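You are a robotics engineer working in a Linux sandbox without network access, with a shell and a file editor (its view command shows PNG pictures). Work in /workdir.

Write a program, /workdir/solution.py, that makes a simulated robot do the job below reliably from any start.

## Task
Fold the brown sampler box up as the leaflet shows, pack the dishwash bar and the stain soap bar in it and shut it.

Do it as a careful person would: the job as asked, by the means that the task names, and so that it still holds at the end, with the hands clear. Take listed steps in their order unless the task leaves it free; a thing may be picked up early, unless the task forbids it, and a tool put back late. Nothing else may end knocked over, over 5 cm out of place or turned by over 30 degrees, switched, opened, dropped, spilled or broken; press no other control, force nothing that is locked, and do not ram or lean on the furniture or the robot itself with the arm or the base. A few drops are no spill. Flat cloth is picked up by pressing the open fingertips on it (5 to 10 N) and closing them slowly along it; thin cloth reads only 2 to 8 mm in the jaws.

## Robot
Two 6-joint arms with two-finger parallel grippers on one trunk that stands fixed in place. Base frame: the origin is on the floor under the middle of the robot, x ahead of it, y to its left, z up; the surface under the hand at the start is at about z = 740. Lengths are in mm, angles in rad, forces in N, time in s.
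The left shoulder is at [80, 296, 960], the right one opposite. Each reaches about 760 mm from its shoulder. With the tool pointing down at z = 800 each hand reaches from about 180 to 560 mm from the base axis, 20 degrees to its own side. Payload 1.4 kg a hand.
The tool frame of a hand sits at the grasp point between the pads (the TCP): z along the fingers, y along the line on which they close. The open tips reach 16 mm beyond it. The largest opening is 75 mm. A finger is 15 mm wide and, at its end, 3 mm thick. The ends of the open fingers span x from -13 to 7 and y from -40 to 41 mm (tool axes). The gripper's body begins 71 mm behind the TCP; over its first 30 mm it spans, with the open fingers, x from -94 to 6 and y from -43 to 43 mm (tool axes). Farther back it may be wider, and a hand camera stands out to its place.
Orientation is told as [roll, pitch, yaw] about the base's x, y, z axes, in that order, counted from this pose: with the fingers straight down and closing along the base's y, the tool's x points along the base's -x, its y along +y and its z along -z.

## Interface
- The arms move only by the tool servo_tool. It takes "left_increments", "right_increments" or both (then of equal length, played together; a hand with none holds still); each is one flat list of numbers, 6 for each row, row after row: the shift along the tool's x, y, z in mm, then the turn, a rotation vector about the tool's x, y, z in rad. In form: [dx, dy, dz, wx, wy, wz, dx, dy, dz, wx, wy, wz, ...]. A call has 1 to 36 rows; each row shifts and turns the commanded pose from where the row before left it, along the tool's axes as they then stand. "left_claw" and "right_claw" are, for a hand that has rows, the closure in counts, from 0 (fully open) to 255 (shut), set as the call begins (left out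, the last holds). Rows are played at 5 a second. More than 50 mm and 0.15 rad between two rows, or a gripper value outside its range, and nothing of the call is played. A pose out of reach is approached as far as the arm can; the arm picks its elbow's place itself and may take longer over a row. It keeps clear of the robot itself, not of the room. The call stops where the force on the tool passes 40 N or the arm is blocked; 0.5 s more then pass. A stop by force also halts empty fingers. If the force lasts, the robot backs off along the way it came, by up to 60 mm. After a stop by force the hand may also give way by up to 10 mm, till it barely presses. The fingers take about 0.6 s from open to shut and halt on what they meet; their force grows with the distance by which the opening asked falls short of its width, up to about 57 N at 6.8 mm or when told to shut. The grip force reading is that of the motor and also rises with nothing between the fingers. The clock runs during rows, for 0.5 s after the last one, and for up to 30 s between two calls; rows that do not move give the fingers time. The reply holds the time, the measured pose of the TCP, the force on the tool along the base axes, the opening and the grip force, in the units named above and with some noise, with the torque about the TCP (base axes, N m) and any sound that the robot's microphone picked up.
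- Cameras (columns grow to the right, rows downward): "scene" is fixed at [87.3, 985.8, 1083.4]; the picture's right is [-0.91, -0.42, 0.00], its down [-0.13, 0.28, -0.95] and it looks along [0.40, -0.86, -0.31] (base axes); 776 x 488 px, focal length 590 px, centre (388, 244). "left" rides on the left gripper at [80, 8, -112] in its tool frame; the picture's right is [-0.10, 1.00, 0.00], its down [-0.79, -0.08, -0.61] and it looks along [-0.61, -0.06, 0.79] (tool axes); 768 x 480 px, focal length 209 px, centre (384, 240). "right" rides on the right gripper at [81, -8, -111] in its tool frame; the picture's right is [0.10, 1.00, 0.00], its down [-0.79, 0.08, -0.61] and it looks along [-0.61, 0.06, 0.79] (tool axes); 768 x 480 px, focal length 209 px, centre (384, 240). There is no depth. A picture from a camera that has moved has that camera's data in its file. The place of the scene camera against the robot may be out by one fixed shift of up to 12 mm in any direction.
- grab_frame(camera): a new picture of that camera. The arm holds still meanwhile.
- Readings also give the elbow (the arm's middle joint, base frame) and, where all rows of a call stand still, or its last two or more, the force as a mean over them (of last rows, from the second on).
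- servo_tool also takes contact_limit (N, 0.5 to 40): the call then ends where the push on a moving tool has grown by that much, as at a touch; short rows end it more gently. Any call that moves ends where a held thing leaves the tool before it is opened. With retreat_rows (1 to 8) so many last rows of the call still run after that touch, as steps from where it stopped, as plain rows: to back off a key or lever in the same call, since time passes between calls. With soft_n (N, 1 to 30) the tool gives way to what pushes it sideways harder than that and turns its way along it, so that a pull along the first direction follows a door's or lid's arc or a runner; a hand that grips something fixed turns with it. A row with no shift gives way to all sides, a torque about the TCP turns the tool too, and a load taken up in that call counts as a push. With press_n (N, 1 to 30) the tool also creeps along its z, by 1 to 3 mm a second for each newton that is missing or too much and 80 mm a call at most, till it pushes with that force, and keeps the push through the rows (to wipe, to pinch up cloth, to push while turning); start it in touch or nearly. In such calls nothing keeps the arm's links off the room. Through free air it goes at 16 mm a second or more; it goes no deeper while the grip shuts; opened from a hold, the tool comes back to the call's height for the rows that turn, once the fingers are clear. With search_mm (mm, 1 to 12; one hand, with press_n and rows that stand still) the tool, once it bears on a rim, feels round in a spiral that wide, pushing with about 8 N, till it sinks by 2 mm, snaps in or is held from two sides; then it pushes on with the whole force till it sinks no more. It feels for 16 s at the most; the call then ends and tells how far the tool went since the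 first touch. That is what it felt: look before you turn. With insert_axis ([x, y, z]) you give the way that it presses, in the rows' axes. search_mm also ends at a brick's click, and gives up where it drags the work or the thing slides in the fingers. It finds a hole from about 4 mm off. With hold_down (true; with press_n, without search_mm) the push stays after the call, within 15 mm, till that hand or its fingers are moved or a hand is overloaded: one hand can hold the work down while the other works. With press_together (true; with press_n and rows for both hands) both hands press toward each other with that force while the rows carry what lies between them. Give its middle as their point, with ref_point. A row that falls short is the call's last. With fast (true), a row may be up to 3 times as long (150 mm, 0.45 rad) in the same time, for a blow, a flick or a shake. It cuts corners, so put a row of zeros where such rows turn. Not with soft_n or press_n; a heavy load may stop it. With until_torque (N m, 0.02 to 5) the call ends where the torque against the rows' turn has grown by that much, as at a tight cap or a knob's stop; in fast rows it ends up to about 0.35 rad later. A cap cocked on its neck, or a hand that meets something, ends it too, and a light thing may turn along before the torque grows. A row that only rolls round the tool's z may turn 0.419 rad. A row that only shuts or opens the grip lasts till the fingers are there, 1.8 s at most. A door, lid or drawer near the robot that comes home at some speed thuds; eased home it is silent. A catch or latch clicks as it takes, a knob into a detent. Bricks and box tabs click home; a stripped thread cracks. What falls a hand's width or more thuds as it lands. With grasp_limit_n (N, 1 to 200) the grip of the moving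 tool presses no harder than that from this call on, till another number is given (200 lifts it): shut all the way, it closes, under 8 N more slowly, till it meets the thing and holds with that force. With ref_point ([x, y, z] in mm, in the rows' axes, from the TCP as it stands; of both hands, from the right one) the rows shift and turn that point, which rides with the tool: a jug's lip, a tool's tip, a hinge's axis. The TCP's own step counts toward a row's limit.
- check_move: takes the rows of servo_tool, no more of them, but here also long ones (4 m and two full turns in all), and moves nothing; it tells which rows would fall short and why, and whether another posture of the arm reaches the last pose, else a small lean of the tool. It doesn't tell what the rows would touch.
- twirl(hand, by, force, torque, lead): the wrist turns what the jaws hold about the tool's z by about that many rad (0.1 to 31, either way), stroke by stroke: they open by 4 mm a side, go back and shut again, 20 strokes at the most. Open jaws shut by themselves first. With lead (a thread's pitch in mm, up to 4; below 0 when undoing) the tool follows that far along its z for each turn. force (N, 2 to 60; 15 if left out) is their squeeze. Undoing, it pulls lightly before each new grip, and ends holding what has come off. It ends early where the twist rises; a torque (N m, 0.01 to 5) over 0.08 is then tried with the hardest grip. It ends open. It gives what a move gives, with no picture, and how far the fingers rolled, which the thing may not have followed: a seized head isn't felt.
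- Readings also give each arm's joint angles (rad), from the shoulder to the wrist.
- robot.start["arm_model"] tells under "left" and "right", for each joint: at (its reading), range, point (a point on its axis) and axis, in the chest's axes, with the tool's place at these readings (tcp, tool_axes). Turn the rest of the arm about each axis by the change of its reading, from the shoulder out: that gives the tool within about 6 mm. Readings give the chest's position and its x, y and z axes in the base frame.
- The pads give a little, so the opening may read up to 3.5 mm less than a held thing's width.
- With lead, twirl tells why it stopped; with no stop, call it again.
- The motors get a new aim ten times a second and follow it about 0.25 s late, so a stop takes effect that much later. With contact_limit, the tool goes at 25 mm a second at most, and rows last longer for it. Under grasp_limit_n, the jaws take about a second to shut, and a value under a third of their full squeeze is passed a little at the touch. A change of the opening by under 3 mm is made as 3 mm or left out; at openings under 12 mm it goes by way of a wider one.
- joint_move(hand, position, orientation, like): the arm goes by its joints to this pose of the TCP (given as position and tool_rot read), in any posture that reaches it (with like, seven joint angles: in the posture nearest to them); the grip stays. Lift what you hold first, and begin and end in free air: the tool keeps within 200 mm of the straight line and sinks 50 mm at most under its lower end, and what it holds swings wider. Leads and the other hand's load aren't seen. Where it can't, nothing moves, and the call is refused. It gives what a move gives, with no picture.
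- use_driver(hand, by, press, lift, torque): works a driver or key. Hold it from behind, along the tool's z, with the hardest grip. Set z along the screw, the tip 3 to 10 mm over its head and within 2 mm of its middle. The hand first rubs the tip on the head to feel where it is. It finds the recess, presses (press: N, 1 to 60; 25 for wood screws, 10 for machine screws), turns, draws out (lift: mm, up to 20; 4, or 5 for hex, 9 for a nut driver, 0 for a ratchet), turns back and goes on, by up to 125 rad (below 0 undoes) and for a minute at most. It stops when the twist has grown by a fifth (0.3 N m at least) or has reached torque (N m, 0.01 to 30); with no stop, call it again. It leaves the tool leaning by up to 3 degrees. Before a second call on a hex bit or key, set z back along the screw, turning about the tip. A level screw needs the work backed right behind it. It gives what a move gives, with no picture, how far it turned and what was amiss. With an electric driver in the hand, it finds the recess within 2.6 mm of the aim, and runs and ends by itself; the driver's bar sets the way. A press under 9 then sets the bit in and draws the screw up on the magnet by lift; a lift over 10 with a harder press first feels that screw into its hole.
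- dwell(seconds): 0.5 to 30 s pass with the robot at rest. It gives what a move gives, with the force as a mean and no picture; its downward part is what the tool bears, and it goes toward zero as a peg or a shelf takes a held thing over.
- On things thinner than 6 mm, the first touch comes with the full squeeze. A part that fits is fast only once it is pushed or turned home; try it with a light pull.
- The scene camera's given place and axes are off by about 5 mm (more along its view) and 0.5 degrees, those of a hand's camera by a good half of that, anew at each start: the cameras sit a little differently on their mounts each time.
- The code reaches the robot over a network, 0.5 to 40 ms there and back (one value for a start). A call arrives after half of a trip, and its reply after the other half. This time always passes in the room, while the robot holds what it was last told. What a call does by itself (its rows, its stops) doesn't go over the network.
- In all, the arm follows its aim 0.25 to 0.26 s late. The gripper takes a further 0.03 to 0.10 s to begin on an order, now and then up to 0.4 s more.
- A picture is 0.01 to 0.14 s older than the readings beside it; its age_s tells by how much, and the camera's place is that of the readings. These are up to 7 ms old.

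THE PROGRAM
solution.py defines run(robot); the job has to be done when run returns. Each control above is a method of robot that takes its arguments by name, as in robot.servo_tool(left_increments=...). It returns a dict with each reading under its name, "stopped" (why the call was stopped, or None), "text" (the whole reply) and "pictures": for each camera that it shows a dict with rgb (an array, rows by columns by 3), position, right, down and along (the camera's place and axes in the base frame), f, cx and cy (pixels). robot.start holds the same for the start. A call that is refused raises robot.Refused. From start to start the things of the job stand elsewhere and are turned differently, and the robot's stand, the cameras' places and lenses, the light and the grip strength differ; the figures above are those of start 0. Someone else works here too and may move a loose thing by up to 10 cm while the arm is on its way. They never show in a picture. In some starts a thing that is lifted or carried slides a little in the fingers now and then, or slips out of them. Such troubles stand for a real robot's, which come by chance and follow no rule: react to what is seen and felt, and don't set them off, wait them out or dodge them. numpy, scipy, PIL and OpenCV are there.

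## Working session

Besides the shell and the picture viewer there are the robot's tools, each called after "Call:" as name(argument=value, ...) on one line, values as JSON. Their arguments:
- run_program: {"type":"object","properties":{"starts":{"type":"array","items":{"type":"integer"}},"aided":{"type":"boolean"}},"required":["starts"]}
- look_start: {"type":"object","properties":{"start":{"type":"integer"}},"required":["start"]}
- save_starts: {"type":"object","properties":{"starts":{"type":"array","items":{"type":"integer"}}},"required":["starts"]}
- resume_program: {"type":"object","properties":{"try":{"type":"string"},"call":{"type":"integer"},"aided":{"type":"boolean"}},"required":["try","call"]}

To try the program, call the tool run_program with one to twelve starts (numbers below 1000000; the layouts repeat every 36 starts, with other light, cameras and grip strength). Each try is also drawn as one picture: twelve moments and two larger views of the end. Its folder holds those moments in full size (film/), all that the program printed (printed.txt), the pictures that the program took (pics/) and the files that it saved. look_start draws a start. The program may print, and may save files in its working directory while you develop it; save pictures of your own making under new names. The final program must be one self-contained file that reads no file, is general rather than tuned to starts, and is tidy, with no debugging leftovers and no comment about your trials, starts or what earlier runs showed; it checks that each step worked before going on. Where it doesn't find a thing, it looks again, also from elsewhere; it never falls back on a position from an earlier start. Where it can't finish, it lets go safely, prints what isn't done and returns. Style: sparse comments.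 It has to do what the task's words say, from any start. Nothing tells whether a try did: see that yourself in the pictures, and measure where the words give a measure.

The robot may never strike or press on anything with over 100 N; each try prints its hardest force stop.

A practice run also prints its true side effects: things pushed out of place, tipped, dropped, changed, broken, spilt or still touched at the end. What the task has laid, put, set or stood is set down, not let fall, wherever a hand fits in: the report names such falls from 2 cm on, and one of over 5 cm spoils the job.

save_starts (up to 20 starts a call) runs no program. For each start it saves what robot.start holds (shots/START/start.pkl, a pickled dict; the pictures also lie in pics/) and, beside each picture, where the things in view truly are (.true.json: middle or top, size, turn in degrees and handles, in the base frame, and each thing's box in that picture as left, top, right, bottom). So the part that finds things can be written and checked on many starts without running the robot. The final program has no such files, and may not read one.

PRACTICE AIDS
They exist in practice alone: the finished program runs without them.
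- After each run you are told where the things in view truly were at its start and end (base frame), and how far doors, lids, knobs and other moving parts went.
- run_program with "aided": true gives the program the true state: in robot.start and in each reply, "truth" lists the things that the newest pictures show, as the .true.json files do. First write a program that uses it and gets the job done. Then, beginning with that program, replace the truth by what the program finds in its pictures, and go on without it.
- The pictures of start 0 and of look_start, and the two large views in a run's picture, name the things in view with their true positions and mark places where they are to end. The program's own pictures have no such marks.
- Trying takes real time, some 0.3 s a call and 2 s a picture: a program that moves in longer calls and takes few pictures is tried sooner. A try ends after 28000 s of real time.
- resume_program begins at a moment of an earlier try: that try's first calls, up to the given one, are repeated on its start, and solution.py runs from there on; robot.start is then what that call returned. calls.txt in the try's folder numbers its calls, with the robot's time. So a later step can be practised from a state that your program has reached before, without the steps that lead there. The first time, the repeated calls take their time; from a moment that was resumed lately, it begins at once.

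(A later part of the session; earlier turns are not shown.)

Call:
run_program(starts=[273,281,282,283,284,285,286,287])

```text
start 273: the program ran to its end; ended at 1144 s after 784 calls; force stops 2, the hardest at 45 N; side effects: none; picture: runs/089_start273/film.png
truly, at the start (base frame, mm): brown sampler box middle [416.0, 132.0, 741.0], turned 6.0 degrees; dishwash bar middle [389.0, -262.0, 749.0], turned 141.0 degrees; brown sampler box inside top [416.0, 134.0, 743.0], turned 6.0 degrees; stain soap bar middle [535.0, -272.0, 749.0], turned 47.0 degrees; brown sampler box lid flap middle [382.0, 447.0, 741.0], turned to 0.0 degrees (shut 90.0, open 0.0); brown sampler box left lid wing middle [289.0, 339.0, 741.0], turned to 0.0 degrees (shut 90.0, open 0.0); brown sampler box lid middle [393.0, 347.0, 741.0], turned to 0.0 degrees (shut 90.0, open 0.0); brown sampler box left back ear middle [290.0, 226.0, 741.0], turned to 0.0 degrees (shut 90.0, open 0.0); brown sampler box right lid wing middle [496.0, 362.0, 741.0], turned to 0.0 degrees (shut 90.0, open 0.0); brown sampler box back wall middle [404.0, 242.0, 741.0], turned to -0.0 degrees (shut 90.0, open 0.0); trial disinfectant bottle middle [560.0, -805.0, 806.0], turned 40.0 degrees; brown sampler box right back ear middle [520.0, 251.0, 741.0], turned to 0.0 degrees (shut 90.0, open 0.0); brown sampler box left side middle [301.0, 119.0, 741.0], turned to 0.0 degrees (shut 90.0, open 0.0); trial toilet cleaner bottle middle [645.0, -794.0, 815.0], turned -70.0 degrees
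truly, at the end (base frame, mm): brown sampler box middle [363.0, 22.0, 741.0], turned -1.0 degrees; dishwash bar middle [393.0, 21.0, 752.0], turned -92.0 degrees; brown sampler box inside top [363.0, 24.0, 743.0], turned -1.0 degrees; stain soap bar middle [328.0, 17.0, 752.0], turned 88.0 degrees; brown sampler box wall top middle [362.0, -56.0, 800.0], turned to 88.0 degrees (shut 90.0, open 0.0); brown sampler box left front ear middle [304.0, -55.0, 771.0], turned to 89.6 degrees (shut 90.0, open 0.0); brown sampler box front wall middle [362.0, -60.0, 771.0], turned to 89.5 degrees (shut 90.0, open 0.0); brown sampler box inner wall middle [362.0, -53.0, 771.0], turned to 91.3 degrees (shut 90.0, open 0.0); brown sampler box lid flap middle [362.0, -48.0, 771.0], turned to 86.4 degrees (shut 90.0, open 0.0); brown sampler box left back ear middle [307.0, 102.0, 771.0], turned to 89.5 degrees (shut 90.0, open 0.0); brown sampler box back wall middle [365.0, 105.0, 771.0], turned to 87.9 degrees (shut 90.0, open 0.0); brown sampler box right back ear middle [422.0, 99.0, 771.0], turned to 89.5 degrees (shut 90.0, open 0.0); brown sampler box left side middle [276.0, 24.0, 771.0], turned to 89.6 degrees (shut 90.0, open 0.0); brown sampler box left lid wing middle [283.0, 28.0, 775.0], turned to 93.6 degrees (shut 90.0, open 0.0); brown sampler box lid middle [363.0, 29.0, 798.0], turned to 93.4 degrees (shut 90.0, open 0.0); brown sampler box right lid wing middle [444.0, 25.0, 775.0], turned to 94.2 degrees (shut 90.0, open 0.0)
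truly, parts that move: brown sampler box lid flap turns from 90 (shut) to 0 (open) degrees: 0 at the start, 0 to 136.1 on the way, 86.4 at the end; brown sampler box left lid wing turns from 90 (shut) to 0 (open) degrees: 0 at the start, 0 to 159.5 on the way, 93.6 at the end; brown sampler box lid turns from 90 (shut) to 0 (open) degrees: 0 at the start, -2.5 to 93.8 on the way, 93.4 at the end; brown sampler box left back ear turns from 90 (shut) to 0 (open) degrees: 0 at the start, -26.5 to 172.1 on the way, 89.5 at the end; brown sampler box right lid wing turns from 90 (shut) to 0 (open) degrees: 0 at the start, 0 to 160.6 on the way, 94.2 at the end; brown sampler box back wall turns from 90 (shut) to 0 (open) degrees: -0 at the start, -2.4 to 90.4 on the way, 87.9 at the end; brown sampler box right back ear turns from 90 (shut) to 0 (open) degrees: 0 at the start, -25.5 to 172.1 on the way, 89.5 at the end; brown sampler box left side turns from 90 (shut) to 0 (open) degrees: 0 at the start, 0 to 147.3 on the way, 89.6 at the end
The box is folded, packed and shut.

start 281: the program ran to its end; ended at 1132 s after 787 calls; force stops 1, the hardest at 40 N; side effects: none; picture: runs/089_start281/film.png
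truly, at the start (base frame, mm): brown sampler box middle [403.0, 181.0, 741.0], turned 10.0 degrees; dishwash bar middle [337.0, -229.0, 749.0], turned 128.0 degrees; brown sampler box inside top [403.0, 183.0, 743.0], turned 10.0 degrees; stain soap bar middle [487.0, -201.0, 749.0], turned -88.0 degrees; brown sampler box back wall middle [384.0, 291.0, 741.0], turned to -0.0 degrees (shut 90.0, open 0.0); brown sampler box left side middle [289.0, 162.0, 741.0], turned to -0.0 degrees (shut 90.0, open 0.0); brown sampler box left back ear middle [271.0, 268.0, 741.0], turned to 0.0 degrees (shut 90.0, open 0.0); brown sampler box right side middle [517.0, 201.0, 741.0], turned to -0.0 degrees (shut 90.0, open 0.0); brown sampler box front wall middle [422.0, 72.0, 741.0], turned to -0.0 degrees (shut 90.0, open 0.0); brown sampler box right back ear middle [499.0, 307.0, 741.0], turned to 0.0 degrees (shut 90.0, open 0.0); brown sampler box left front ear middle [308.0, 56.0, 741.0], turned to -0.0 degrees (shut 90.0, open 0.0); brown sampler box wall top middle [427.0, 40.0, 741.0], turned to -0.0 degrees (shut 90.0, open 0.0); brown sampler box lid middle [367.0, 394.0, 741.0], turned to 0.0 degrees (shut 90.0, open 0.0); brown sampler box right front ear middle [535.0, 95.0, 741.0], turned to -0.0 degrees (shut 90.0, open 0.0); brown sampler box left lid wing middle [263.0, 380.0, 741.0], turned to 0.0 degrees (shut 90.0, open 0.0); brown sampler box inner wall middle [433.0, 9.0, 741.0], turned to 0.0 degrees (shut 90.0, open 0.0)
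truly, at the end (base frame, mm): brown sampler box middle [352.0, 46.0, 741.0], turned 1.0 degrees; dishwash bar middle [386.0, 49.0, 752.0], turned -89.0 degrees; brown sampler box inside top [352.0, 48.0, 743.0], turned 1.0 degrees; stain soap bar middle [317.0, 40.0, 752.0], turned -87.0 degrees; brown sampler box wall top middle [354.0, -33.0, 800.0], turned to 89.7 degrees (shut 90.0, open 0.0); brown sampler box front wall middle [354.0, -36.0, 771.0], turned to 89.5 degrees (shut 90.0, open 0.0); brown sampler box inner wall middle [354.0, -29.0, 771.0], turned to 89.6 degrees (shut 90.0, open 0.0); brown sampler box lid flap middle [354.0, -24.0, 772.0], turned to 86.5 degrees (shut 90.0, open 0.0); brown sampler box left back ear middle [293.0, 123.0, 771.0], turned to 89.9 degrees (shut 90.0, open 0.0); brown sampler box back wall middle [350.0, 129.0, 771.0], turned to 87.9 degrees (shut 90.0, open 0.0); brown sampler box right back ear middle [407.0, 126.0, 771.0], turned to 89.8 degrees (shut 90.0, open 0.0); brown sampler box left side middle [265.0, 44.0, 771.0], turned to 89.7 degrees (shut 90.0, open 0.0); brown sampler box left lid wing middle [271.0, 48.0, 775.0], turned to 92.5 degrees (shut 90.0, open 0.0); brown sampler box lid middle [352.0, 53.0, 798.0], turned to 93.3 degrees (shut 90.0, open 0.0); brown sampler box right lid wing middle [432.0, 52.0, 775.0], turned to 94.7 degrees (shut 90.0, open 0.0); brown sampler box right side middle [439.0, 48.0, 771.0], turned to 89.7 degrees (shut 90.0, open 0.0)
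truly, parts that move: brown sampler box back wall turns from 90 (shut) to 0 (open) degrees: -0 at the start, -2.3 to 90.5 on the way, 87.9 at the end; brown sampler box left side turns from 90 (shut) to 0 (open) degrees: -0 at the start, -0 to 147.2 on the way, 89.7 at the end; brown sampler box left back ear turns from 90 (shut) to 0 (open) degrees: 0 at the start, -26.2 to 172.1 on the way, 89.9 at the end; brown sampler box right side turns from 90 (shut) to 0 (open) degrees: -0 at the start, -0 to 146.2 on the way, 89.7 at the end; brown sampler box front wall turns from 90 (shut) to 0 (open) degrees: -0 at the start, -0.3 to 90.5 on the way, 89.5 at the end; brown sampler box right back ear turns from 90 (shut) to 0 (open) degrees: 0 at the start, -23.3 to 172.1 on the way, 89.8 at the end; brown sampler box left front ear turns from 90 (shut) to 0 (open) degrees: -0 at the start, -25.9 to 172.1 on the way, 89.6 at the end; brown sampler box wall top turns from 90 (shut) to 0 (open) degrees: -0 at the start, -1.3 to 90.8 on the way, 89.7 at the end
The box is folded, packed and shut.

start 282: the program ran to its end; ended at 1136 s after 772 calls; force stops 2, the hardest at 40 N; side effects: none; picture: runs/089_start282/film.png
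truly, at the start (base frame, mm): brown sampler box middle [446.0, 84.0, 741.0], turned 7.0 degrees; dishwash bar middle [375.0, -151.0, 749.0], turned -36.0 degrees; brown sampler box inside top [445.0, 86.0, 743.0], turned 7.0 degrees; stain soap bar middle [582.0, -185.0, 749.0], turned 8.0 degrees; brown sampler box left side middle [331.0, 71.0, 741.0], turned to -0.0 degrees (shut 90.0, open 0.0); brown sampler box left back ear middle [319.0, 178.0, 741.0], turned to 0.0 degrees (shut 90.0, open 0.0); brown sampler box back wall middle [433.0, 195.0, 741.0], turned to -0.0 degrees (shut 90.0, open 0.0); brown sampler box left front ear middle [343.0, -36.0, 741.0], turned to -0.0 degrees (shut 90.0, open 0.0); brown sampler box left lid wing middle [317.0, 291.0, 741.0], turned to 0.0 degrees (shut 90.0, open 0.0); brown sampler box lid middle [421.0, 299.0, 741.0], turned to 0.0 degrees (shut 90.0, open 0.0); brown sampler box front wall middle [458.0, -26.0, 741.0], turned to -0.0 degrees (shut 90.0, open 0.0); brown sampler box wall top middle [462.0, -58.0, 741.0], turned to -0.0 degrees (shut 90.0, open 0.0); brown sampler box right side middle [561.0, 98.0, 741.0], turned to -0.0 degrees (shut 90.0, open 0.0); brown sampler box right back ear middle [548.0, 204.0, 741.0], turned to 0.0 degrees (shut 90.0, open 0.0); trial disinfectant bottle middle [560.0, -705.0, 806.0], turned 40.0 degrees; brown sampler box inner wall middle [465.0, -89.0, 741.0], turned to 0.0 degrees (shut 90.0, open 0.0)
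truly, at the end (base frame, mm): brown sampler box middle [359.0, 29.0, 741.0], turned -1.0 degrees; dishwash bar middle [393.0, 25.0, 752.0], turned 88.0 degrees; brown sampler box inside top [359.0, 30.0, 743.0], turned -1.0 degrees; stain soap bar middle [326.0, 28.0, 752.0], turned 89.0 degrees; brown sampler box wall top middle [358.0, -50.0, 800.0], turned to 88.5 degrees (shut 90.0, open 0.0); brown sampler box left front ear middle [301.0, -49.0, 771.0], turned to 89.6 degrees (shut 90.0, open 0.0); brown sampler box front wall middle [358.0, -53.0, 771.0], turned to 89.5 degrees (shut 90.0, open 0.0); brown sampler box inner wall middle [358.0, -46.0, 771.0], turned to 90.8 degrees (shut 90.0, open 0.0); brown sampler box lid flap middle [358.0, -41.0, 771.0], turned to 86.4 degrees (shut 90.0, open 0.0); brown sampler box left back ear middle [303.0, 108.0, 771.0], turned to 89.7 degrees (shut 90.0, open 0.0); brown sampler box back wall middle [360.0, 111.0, 771.0], turned to 87.9 degrees (shut 90.0, open 0.0); brown sampler box right back ear middle [418.0, 106.0, 771.0], turned to 89.5 degrees (shut 90.0, open 0.0); brown sampler box left side middle [273.0, 30.0, 771.0], turned to 89.6 degrees (shut 90.0, open 0.0); brown sampler box left lid wing middle [278.0, 34.0, 775.0], turned to 92.1 degrees (shut 90.0, open 0.0); brown sampler box lid middle [359.0, 36.0, 798.0], turned to 93.5 degrees (shut 90.0, open 0.0); brown sampler box right lid wing middle [439.0, 32.0, 775.0], turned to 96.5 degrees (shut 90.0, open 0.0)
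truly, parts that move: brown sampler box left side turns from 90 (shut) to 0 (open) degrees: -0 at the start, -0 to 147 on the way, 89.6 at the end; brown sampler box left back ear turns from 90 (shut) to 0 (open) degrees: 0 at the start, -25.8 to 172.1 on the way, 89.7 at the end; brown sampler box back wall turns from 90 (shut) to 0 (open) degrees: -0 at the start, -2.3 to 90.5 on the way, 87.9 at the end; brown sampler box left front ear turns from 90 (shut) to 0 (open) degrees: -0 at the start, -25.5 to 172.1 on the way, 89.6 at the end; brown sampler box left lid wing turns from 90 (shut) to 0 (open) degrees: 0 at the start, 0 to 156.7 on the way, 92.1 at the end; brown sampler box lid turns from 90 (shut) to 0 (open) degrees: 0 at the start, -1.5 to 93.5 on the way, 93.5 at the end; brown sampler box front wall turns from 90 (shut) to 0 (open) degrees: -0 at the start, -0.3 to 90.5 on the way, 89.5 at the end; brown sampler box wall top turns from 90 (shut) to 0 (open) degrees: -0 at the start, -0.3 to 89.8 on the way, 88.5 at the end
The box is folded, packed and shut.

start 283: the program ran to its end; ended at 1180 s after 788 calls; force stops 0; side effects: none; picture: runs/089_start283/film.png
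truly, at the start (base frame, mm): brown sampler box middle [473.0, 203.0, 741.0], turned -162.0 degrees; dishwash bar middle [459.0, -229.0, 749.0], turned -90.0 degrees; brown sampler box inside top [473.0, 201.0, 743.0], turned -162.0 degrees; stain soap bar middle [578.0, -282.0, 749.0], turned -36.0 degrees; brown sampler box inner wall middle [419.0, 370.0, 741.0], turned to 0.0 degrees (shut 90.0, open 0.0); brown sampler box right front ear middle [330.0, 270.0, 741.0], turned to -0.0 degrees (shut 90.0, open 0.0); brown sampler box wall top middle [429.0, 339.0, 741.0], turned to -0.0 degrees (shut 90.0, open 0.0); brown sampler box front wall middle [439.0, 308.0, 741.0], turned to -0.0 degrees (shut 90.0, open 0.0); brown sampler box left front ear middle [550.0, 341.0, 741.0], turned to -0.0 degrees (shut 90.0, open 0.0); brown sampler box right side middle [363.0, 168.0, 741.0], turned to -0.0 degrees (shut 90.0, open 0.0)
truly, at the end (base frame, mm): brown sampler box middle [408.0, 3.0, 741.0], turned 1.0 degrees; dishwash bar middle [441.0, 0.0, 752.0], turned -89.0 degrees; brown sampler box inside top [408.0, 4.0, 743.0], turned 1.0 degrees; stain soap bar middle [376.0, -1.0, 752.0], turned 90.0 degrees; brown sampler box wall top middle [409.0, -76.0, 800.0], turned to 88.5 degrees (shut 90.0, open 0.0); brown sampler box front wall middle [409.0, -79.0, 771.0], turned to 89.5 degrees (shut 90.0, open 0.0); brown sampler box inner wall middle [409.0, -72.0, 771.0], turned to 90.8 degrees (shut 90.0, open 0.0); brown sampler box lid flap middle [409.0, -68.0, 773.0], turned to 87.0 degrees (shut 90.0, open 0.0); brown sampler box left side middle [321.0, 1.0, 771.0], turned to 89.4 degrees (shut 90.0, open 0.0); brown sampler box left lid wing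 middle [326.0, 5.0, 776.0], turned to 92.5 degrees (shut 90.0, open 0.0); brown sampler box lid middle [407.0, 10.0, 798.0], turned to 92.9 degrees (shut 90.0, open 0.0); brown sampler box left back ear middle [349.0, 80.0, 771.0], turned to 89.6 degrees (shut 90.0, open 0.0); brown sampler box back wall middle [406.0, 85.0, 771.0], turned to 87.9 degrees (shut 90.0, open 0.0); brown sampler box right lid wing middle [488.0, 8.0, 776.0], turned to 95.0 degrees (shut 90.0, open 0.0); brown sampler box right back ear middle [463.0, 82.0, 771.0], turned to 89.5 degrees (shut 90.0, open 0.0); brown sampler box right side middle [494.0, 4.0, 771.0], turned to 89.4 degrees (shut 90.0, open 0.0)
truly, parts that move: brown sampler box inner wall turns from 90 (shut) to 0 (open) degrees: 0 at the start, 0 to 129.3 on the way, 90.8 at the end; brown sampler box right front ear turns from 90 (shut) to 0 (open) degrees: -0 at the start, -25 to 172.1 on the way, 89.6 at the end; brown sampler box wall top turns from 90 (shut) to 0 (open) degrees: -0 at the start, -1.5 to 89.9 on the way, 88.5 at the end; brown sampler box front wall turns from 90 (shut) to 0 (open) degrees: -0 at the start, -0.4 to 90.5 on the way, 89.5 at the end; brown sampler box left front ear turns from 90 (shut) to 0 (open) degrees: -0 at the start, -26.6 to 172.1 on the way, 89.6 at the end; brown sampler box right side turns from 90 (shut) to 0 (open) degrees: -0 at the start, -0 to 146.9 on the way, 89.4 at the end; brown sampler box right lid wing turns from 90 (shut) to 0 (open) degrees: 0 at the start, 0 to 162.2 on the way, 95 at the end; brown sampler box lid flap turns from 90 (shut) to 0 (open) degrees: 0 at the start, 0 to 136.9 on the way, 87 at the end
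The box is folded, packed and shut.

start 284: the program ran to its end; ended at 1125 s after 766 calls; force stops 0; side effects: none; picture: runs/089_start284/film.png
truly, at the start (base frame, mm): brown sampler box middle [496.0, 232.0, 741.0], turned 24.0 degrees; dishwash bar middle [426.0, -181.0, 749.0], turned 43.0 degrees; brown sampler box inside top [495.0, 233.0, 743.0], turned 24.0 degrees; stain soap bar middle [617.0, -221.0, 749.0], turned -100.0 degrees; brown sampler box left side middle [390.0, 185.0, 741.0], turned to -0.0 degrees (shut 90.0, open 0.0); brown sampler box left back ear middle [347.0, 283.0, 741.0], turned to 0.0 degrees (shut 90.0, open 0.0); brown sampler box left front ear middle [434.0, 87.0, 741.0], turned to -0.0 degrees (shut 90.0, open 0.0); brown sampler box back wall middle [451.0, 333.0, 741.0], turned to -0.0 degrees (shut 90.0, open 0.0); brown sampler box left lid wing middle [311.0, 390.0, 741.0], turned to 0.0 degrees (shut 90.0, open 0.0); brown sampler box front wall middle [541.0, 130.0, 741.0], turned to -0.0 degrees (shut 90.0, open 0.0); brown sampler box wall top middle [554.0, 101.0, 741.0], turned to 0.0 degrees (shut 90.0, open 0.0); brown sampler box lid middle [408.0, 429.0, 741.0], turned to -0.0 degrees (shut 90.0, open 0.0); brown sampler box inner wall middle [567.0, 72.0, 741.0], turned to 0.0 degrees (shut 90.0, open 0.0); brown sampler box right side middle [602.0, 279.0, 741.0], turned to -0.0 degrees (shut 90.0, open 0.0); brown sampler box right back ear middle [558.0, 377.0, 741.0], turned to 0.0 degrees (shut 90.0, open 0.0); brown sampler box right front ear middle [645.0, 180.0, 741.0], turned to -0.0 degrees (shut 90.0, open 0.0)
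truly, at the end (base frame, mm): brown sampler box middle [400.0, 8.0, 741.0], turned 2.0 degrees; dishwash bar middle [431.0, 5.0, 752.0], turned 92.0 degrees; brown sampler box inside top [400.0, 10.0, 743.0], turned 2.0 degrees; stain soap bar middle [365.0, 6.0, 752.0], turned 92.0 degrees; brown sampler box left front ear middle [346.0, -73.0, 771.0], turned to 89.6 degrees (shut 90.0, open 0.0); brown sampler box wall top middle [403.0, -71.0, 800.0], turned to 87.5 degrees (shut 90.0, open 0.0); brown sampler box front wall middle [403.0, -74.0, 771.0], turned to 89.5 degrees (shut 90.0, open 0.0); brown sampler box inner wall middle [403.0, -67.0, 771.0], turned to 91.8 degrees (shut 90.0, open 0.0); brown sampler box lid flap middle [402.0, -62.0, 773.0], turned to 87.0 degrees (shut 90.0, open 0.0); brown sampler box left side middle [313.0, 5.0, 771.0], turned to 89.5 degrees (shut 90.0, open 0.0); brown sampler box left lid wing middle [319.0, 9.0, 776.0], turned to 93.4 degrees (shut 90.0, open 0.0); brown sampler box lid middle [400.0, 15.0, 798.0], turned to 92.8 degrees (shut 90.0, open 0.0); brown sampler box left back ear middle [340.0, 84.0, 771.0], turned to 89.6 degrees (shut 90.0, open 0.0); brown sampler box back wall middle [397.0, 91.0, 771.0], turned to 87.9 degrees (shut 90.0, open 0.0); brown sampler box right lid wing middle [479.0, 15.0, 776.0], turned to 95.9 degrees (shut 90.0, open 0.0); brown sampler box right back ear middle [454.0, 89.0, 771.0], turned to 89.5 degrees (shut 90.0, open 0.0)
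truly, parts that move: brown sampler box left side turns from 90 (shut) to 0 (open) degrees: -0 at the start, -0 to 146.7 on the way, 89.5 at the end; brown sampler box left back ear turns from 90 (shut) to 0 (open) degrees: 0 at the start, -24.8 to 172.1 on the way, 89.6 at the end; brown sampler box left front ear turns from 90 (shut) to 0 (open) degrees: -0 at the start, -24.5 to 172.1 on the way, 89.6 at the end; brown sampler box back wall turns from 90 (shut) to 0 (open) degrees: -0 at the start, -2.3 to 90.4 on the way, 87.9 at the end; brown sampler box left lid wing turns from 90 (shut) to 0 (open) degrees: 0 at the start, 0 to 159.1 on the way, 93.4 at the end; brown sampler box front wall turns from 90 (shut) to 0 (open) degrees: -0 at the start, -0.3 to 90.5 on the way, 89.5 at the end; brown sampler box wall top turns from 90 (shut) to 0 (open) degrees: 0 at the start, -0.9 to 89.9 on the way, 87.5 at the end; brown sampler box lid turns from 90 (shut) to 0 (open) degrees: -0 at the start, -1.9 to 92.9 on the way, 92.8 at the end
The box is folded, packed and shut.

start 285: the program ran to its end; ended at 1156 s after 784 calls; force stops 0; side effects: none; picture: runs/089_start285/film.png
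truly, at the start (base frame, mm): brown sampler box middle [332.0, 156.0, 741.0], turned 180.0 degrees; dishwash bar middle [245.0, -287.0, 749.0], turned 18.0 degrees; brown sampler box inside top [332.0, 155.0, 743.0], turned 180.0 degrees; stain soap bar middle [465.0, -335.0, 749.0], turned 164.0 degrees; brown sampler box right back ear middle [217.0, 49.0, 741.0], turned to 0.0 degrees (shut 90.0, open 0.0); brown sampler box back wall middle [332.0, 46.0, 741.0], turned to -0.0 degrees (shut 90.0, open 0.0); brown sampler box right lid wing middle [227.0, -63.0, 741.0], turned to 0.0 degrees (shut 90.0, open 0.0); brown sampler box lid middle [332.0, -60.0, 741.0], turned to 0.0 degrees (shut 90.0, open 0.0); brown sampler box right side middle [217.0, 157.0, 741.0], turned to -0.0 degrees (shut 90.0, open 0.0); brown sampler box left back ear middle [448.0, 48.0, 741.0], turned to 0.0 degrees (shut 90.0, open 0.0); brown sampler box left lid wing middle [436.0, -64.0, 741.0], turned to 0.0 degrees (shut 90.0, open 0.0); brown sampler box lid flap middle [331.0, -161.0, 741.0], turned to 0.0 degrees (shut 90.0, open 0.0); brown sampler box left side middle [448.0, 156.0, 741.0], turned to -0.0 degrees (shut 90.0, open 0.0); brown sampler box right front ear middle [217.0, 264.0, 741.0], turned to -0.0 degrees (shut 90.0, open 0.0); brown sampler box front wall middle [333.0, 267.0, 741.0], turned to -0.0 degrees (shut 90.0, open 0.0); brown sampler box wall top middle [333.0, 300.0, 741.0], turned to -0.0 degrees (shut 90.0, open 0.0)
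truly, at the end (base frame, mm): brown sampler box middle [358.0, 39.0, 741.0], turned 1.0 degrees; dishwash bar middle [393.0, 33.0, 752.0], turned 91.0 degrees; brown sampler box inside top [358.0, 40.0, 743.0], turned 1.0 degrees; stain soap bar middle [322.0, 34.0, 752.0], turned -89.0 degrees; brown sampler box wall top middle [359.0, -40.0, 800.0], turned to 86.8 degrees (shut 90.0, open 0.0); brown sampler box left front ear middle [302.0, -41.0, 771.0], turned to 89.6 degrees (shut 90.0, open 0.0); brown sampler box front wall middle [359.0, -43.0, 771.0], turned to 89.5 degrees (shut 90.0, open 0.0); brown sampler box inner wall middle [359.0, -36.0, 771.0], turned to 92.5 degrees (shut 90.0, open 0.0); brown sampler box lid flap middle [359.0, -32.0, 775.0], turned to 87.7 degrees (shut 90.0, open 0.0); brown sampler box left back ear middle [299.0, 116.0, 771.0], turned to 89.5 degrees (shut 90.0, open 0.0); brown sampler box back wall middle [356.0, 121.0, 771.0], turned to 87.8 degrees (shut 90.0, open 0.0); brown sampler box right back ear middle [414.0, 118.0, 771.0], turned to 89.5 degrees (shut 90.0, open 0.0); brown sampler box left side middle [271.0, 37.0, 771.0], turned to 89.3 degrees (shut 90.0, open 0.0); brown sampler box left lid wing middle [277.0, 41.0, 777.0], turned to 94.1 degrees (shut 90.0, open 0.0); brown sampler box lid middle [358.0, 46.0, 800.0], turned to 92.1 degrees (shut 90.0, open 0.0); brown sampler box right lid wing middle [438.0, 44.0, 777.0], turned to 93.9 degrees (shut 90.0, open 0.0)
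truly, parts that move: brown sampler box right back ear turns from 90 (shut) to 0 (open) degrees: 0 at the start, -24.8 to 172.1 on the way, 89.5 at the end; brown sampler box back wall turns from 90 (shut) to 0 (open) degrees: -0 at the start, -2.3 to 90.4 on the way, 87.8 at the end; brown sampler box right lid wing turns from 90 (shut) to 0 (open) degrees: 0 at the start, 0 to 160.1 on the way, 93.9 at the end; brown sampler box lid turns from 90 (shut) to 0 (open) degrees: 0 at the start, -2.5 to 92.2 on the way, 92.1 at the end; brown sampler box right side turns from 90 (shut) to 0 (open) degrees: -0 at the start, -0 to 146.7 on the way, 89.3 at the end; brown sampler box left back ear turns from 90 (shut) to 0 (open) degrees: 0 at the start, -24.1 to 172.1 on the way, 89.5 at the end; brown sampler box left lid wing turns from 90 (shut) to 0 (open) degrees: 0 at the start, 0 to 160.4 on the way, 94.1 at the end; brown sampler box lid flap turns from 90 (shut) to 0 (open) degrees: 0 at the start, 0 to 136.8 on the way, 87.7 at the end
The box is folded, packed and shut.

start 286: the program ran to its end; ended at 1107 s after 761 calls; force stops 0; side effects: none; picture: runs/089_start286/film.png
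truly, at the start (base frame, mm): brown sampler box middle [373.0, 263.0, 741.0], turned -13.0 degrees; dishwash bar middle [302.0, -188.0, 749.0], turned 135.0 degrees; brown sampler box inside top [373.0, 264.0, 743.0], turned -13.0 degrees; stain soap bar middle [472.0, -210.0, 749.0], turned 64.0 degrees; brown sampler box left front ear middle [237.0, 183.0, 741.0], turned to -0.0 degrees (shut 90.0, open 0.0); brown sampler box front wall middle [349.0, 155.0, 741.0], turned to -0.0 degrees (shut 90.0, open 0.0); brown sampler box wall top middle [341.0, 123.0, 741.0], turned to -0.0 degrees (shut 90.0, open 0.0); brown sampler box inner wall middle [334.0, 92.0, 741.0], turned to 0.0 degrees (shut 90.0, open 0.0); brown sampler box left side middle [260.0, 288.0, 741.0], turned to -0.0 degrees (shut 90.0, open 0.0); brown sampler box right front ear middle [462.0, 132.0, 741.0], turned to -0.0 degrees (shut 90.0, open 0.0); brown sampler box right side middle [486.0, 237.0, 741.0], turned to -0.0 degrees (shut 90.0, open 0.0); brown sampler box left back ear middle [284.0, 393.0, 741.0], turned to 0.0 degrees (shut 90.0, open 0.0); brown sampler box back wall middle [398.0, 371.0, 741.0], turned to -0.0 degrees (shut 90.0, open 0.0); brown sampler box right back ear middle [510.0, 342.0, 741.0], turned to 0.0 degrees (shut 90.0, open 0.0); brown sampler box left lid wing middle [320.0, 500.0, 741.0], turned to 0.0 degrees (shut 90.0, open 0.0); brown sampler box lid middle [421.0, 474.0, 741.0], turned to 0.0 degrees (shut 90.0, open 0.0)
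truly, at the end (base frame, mm): brown sampler box middle [352.0, 45.0, 741.0], turned 2.0 degrees; dishwash bar middle [384.0, 44.0, 752.0], turned -89.0 degrees; brown sampler box inside top [352.0, 46.0, 743.0], turned 2.0 degrees; stain soap bar middle [317.0, 43.0, 752.0], turned 96.0 degrees; brown sampler box wall top middle [355.0, -34.0, 800.0], turned to 87.2 degrees (shut 90.0, open 0.0); brown sampler box front wall middle [355.0, -37.0, 771.0], turned to 89.5 degrees (shut 90.0, open 0.0); brown sampler box inner wall middle [355.0, -30.0, 771.0], turned to 92.0 degrees (shut 90.0, open 0.0); brown sampler box lid flap middle [355.0, -25.0, 773.0], turned to 87.1 degrees (shut 90.0, open 0.0); brown sampler box left back ear middle [292.0, 121.0, 771.0], turned to 89.5 degrees (shut 90.0, open 0.0); brown sampler box back wall middle [349.0, 127.0, 771.0], turned to 87.9 degrees (shut 90.0, open 0.0); brown sampler box right back ear middle [406.0, 125.0, 771.0], turned to 89.5 degrees (shut 90.0, open 0.0); brown sampler box left side middle [265.0, 41.0, 771.0], turned to 89.4 degrees (shut 90.0, open 0.0); brown sampler box left lid wing middle [272.0, 46.0, 776.0], turned to 95.4 degrees (shut 90.0, open 0.0); brown sampler box lid middle [352.0, 52.0, 799.0], turned to 92.7 degrees (shut 90.0, open 0.0); brown sampler box right lid wing middle [432.0, 52.0, 776.0], turned to 95.6 degrees (shut 90.0, open 0.0); brown sampler box right side middle [439.0, 48.0, 771.0], turned to 89.4 degrees (shut 90.0, open 0.0)
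truly, parts that move: brown sampler box left front ear turns from 90 (shut) to 0 (open) degrees: -0 at the start, -25 to 172.1 on the way, 89.6 at the end; brown sampler box front wall turns from 90 (shut) to 0 (open) degrees: -0 at the start, -0.3 to 90.5 on the way, 89.5 at the end; brown sampler box wall top turns from 90 (shut) to 0 (open) degrees: -0 at the start, -1.1 to 90.3 on the way, 87.2 at the end; brown sampler box inner wall turns from 90 (shut) to 0 (open) degrees: 0 at the start, 0 to 131.7 on the way, 92 at the end; brown sampler box left side turns from 90 (shut) to 0 (open) degrees: -0 at the start, -0 to 146.9 on the way, 89.4 at the end; brown sampler box right front ear turns from 90 (shut) to 0 (open) degrees: -0 at the start, -24.3 to 172.1 on the way, 89.6 at the end; brown sampler box right side turns from 90 (shut) to 0 (open) degrees: -0 at the start, -0 to 146.6 on the way, 89.4 at the end; brown sampler box left back ear turns from 90 (shut) to 0 (open) degrees: 0 at the start, -25.3 to 172.1 on the way, 89.5 at the end
The box is folded, packed and shut.

start 287: the program ran to its end; ended at 1225 s after 822 calls; force stops 0; side effects: none; picture: runs/089_start287/film.png
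truly, at the start (base frame, mm): brown sampler box middle [483.0, 277.0, 741.0], turned -151.0 degrees; dishwash bar middle [362.0, -193.0, 749.0], turned -86.0 degrees; brown sampler box inside top [484.0, 275.0, 743.0], turned -151.0 degrees; stain soap bar middle [608.0, -176.0, 749.0], turned 162.0 degrees; brown sampler box right side middle [383.0, 220.0, 741.0], turned to -0.0 degrees (shut 90.0, open 0.0); brown sampler box right front ear middle [330.0, 314.0, 741.0], turned to -0.0 degrees (shut 90.0, open 0.0); brown sampler box right back ear middle [436.0, 126.0, 741.0], turned to 0.0 degrees (shut 90.0, open 0.0); brown sampler box front wall middle [429.0, 373.0, 741.0], turned to -0.0 degrees (shut 90.0, open 0.0); brown sampler box back wall middle [538.0, 180.0, 741.0], turned to -0.0 degrees (shut 90.0, open 0.0); brown sampler box wall top middle [413.0, 401.0, 741.0], turned to -0.0 degrees (shut 90.0, open 0.0); brown sampler box inner wall middle [397.0, 429.0, 741.0], turned to 0.0 degrees (shut 90.0, open 0.0); brown sampler box right lid wing middle [500.0, 34.0, 741.0], turned to 0.0 degrees (shut 90.0, open 0.0); brown sampler box left side middle [584.0, 334.0, 741.0], turned to -0.0 degrees (shut 90.0, open 0.0); brown sampler box lid middle [590.0, 88.0, 741.0], turned to 0.0 degrees (shut 90.0, open 0.0); brown sampler box left front ear middle [531.0, 427.0, 741.0], turned to -0.0 degrees (shut 90.0, open 0.0); brown sampler box left back ear middle [637.0, 240.0, 741.0], turned to 0.0 degrees (shut 90.0, open 0.0)
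truly, at the end (base frame, mm): brown sampler box middle [367.0, 30.0, 741.0], turned 0.0 degrees; dishwash bar middle [397.0, 26.0, 752.0], turned -87.0 degrees; brown sampler box inside top [367.0, 32.0, 743.0], turned 0.0 degrees; stain soap bar middle [331.0, 26.0, 752.0], turned -89.0 degrees; brown sampler box wall top middle [367.0, -49.0, 800.0], turned to 87.5 degrees (shut 90.0, open 0.0); brown sampler box left front ear middle [310.0, -49.0, 771.0], turned to 89.6 degrees (shut 90.0, open 0.0); brown sampler box front wall middle [367.0, -52.0, 771.0], turned to 89.5 degrees (shut 90.0, open 0.0); brown sampler box inner wall middle [367.0, -45.0, 771.0], turned to 91.8 degrees (shut 90.0, open 0.0); brown sampler box lid flap middle [367.0, -40.0, 773.0], turned to 87.0 degrees (shut 90.0, open 0.0); brown sampler box left back ear middle [309.0, 108.0, 771.0], turned to 89.7 degrees (shut 90.0, open 0.0); brown sampler box back wall middle [366.0, 113.0, 771.0], turned to 87.9 degrees (shut 90.0, open 0.0); brown sampler box right back ear middle [424.0, 109.0, 771.0], turned to 89.5 degrees (shut 90.0, open 0.0); brown sampler box left side middle [280.0, 29.0, 771.0], turned to 89.4 degrees (shut 90.0, open 0.0); brown sampler box left lid wing middle [285.0, 33.0, 776.0], turned to 91.7 degrees (shut 90.0, open 0.0); brown sampler box lid middle [367.0, 37.0, 799.0], turned to 92.8 degrees (shut 90.0, open 0.0); brown sampler box right lid wing middle [446.0, 35.0, 776.0], turned to 96.0 degrees (shut 90.0, open 0.0)
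truly, parts that move: brown sampler box right side turns from 90 (shut) to 0 (open) degrees: -0 at the start, -0 to 147 on the way, 89.4 at the end; brown sampler box right front ear turns from 90 (shut) to 0 (open) degrees: -0 at the start, -25.2 to 172.1 on the way, 89.6 at the end; brown sampler box right back ear turns from 90 (shut) to 0 (open) degrees: 0 at the start, -25.6 to 172.1 on the way, 89.5 at the end; brown sampler box front wall turns from 90 (shut) to 0 (open) degrees: -0 at the start, -0.2 to 90.5 on the way, 89.5 at the end; brown sampler box back wall turns from 90 (shut) to 0 (open) degrees: -0 at the start, -2.2 to 90.4 on the way, 87.9 at the end; brown sampler box wall top turns from 90 (shut) to 0 (open) degrees: -0 at the start, -0.8 to 89.3 on the way, 87.5 at the end; brown sampler box inner wall turns from 90 (shut) to 0 (open) degrees: 0 at the start, -0.1 to 128.3 on the way, 91.8 at the end; brown sampler box right lid wing turns from 90 (shut) to 0 (open) degrees: 0 at the start, 0 to 163.6 on the way, 96 at the end
The box is folded, packed and shut.
```

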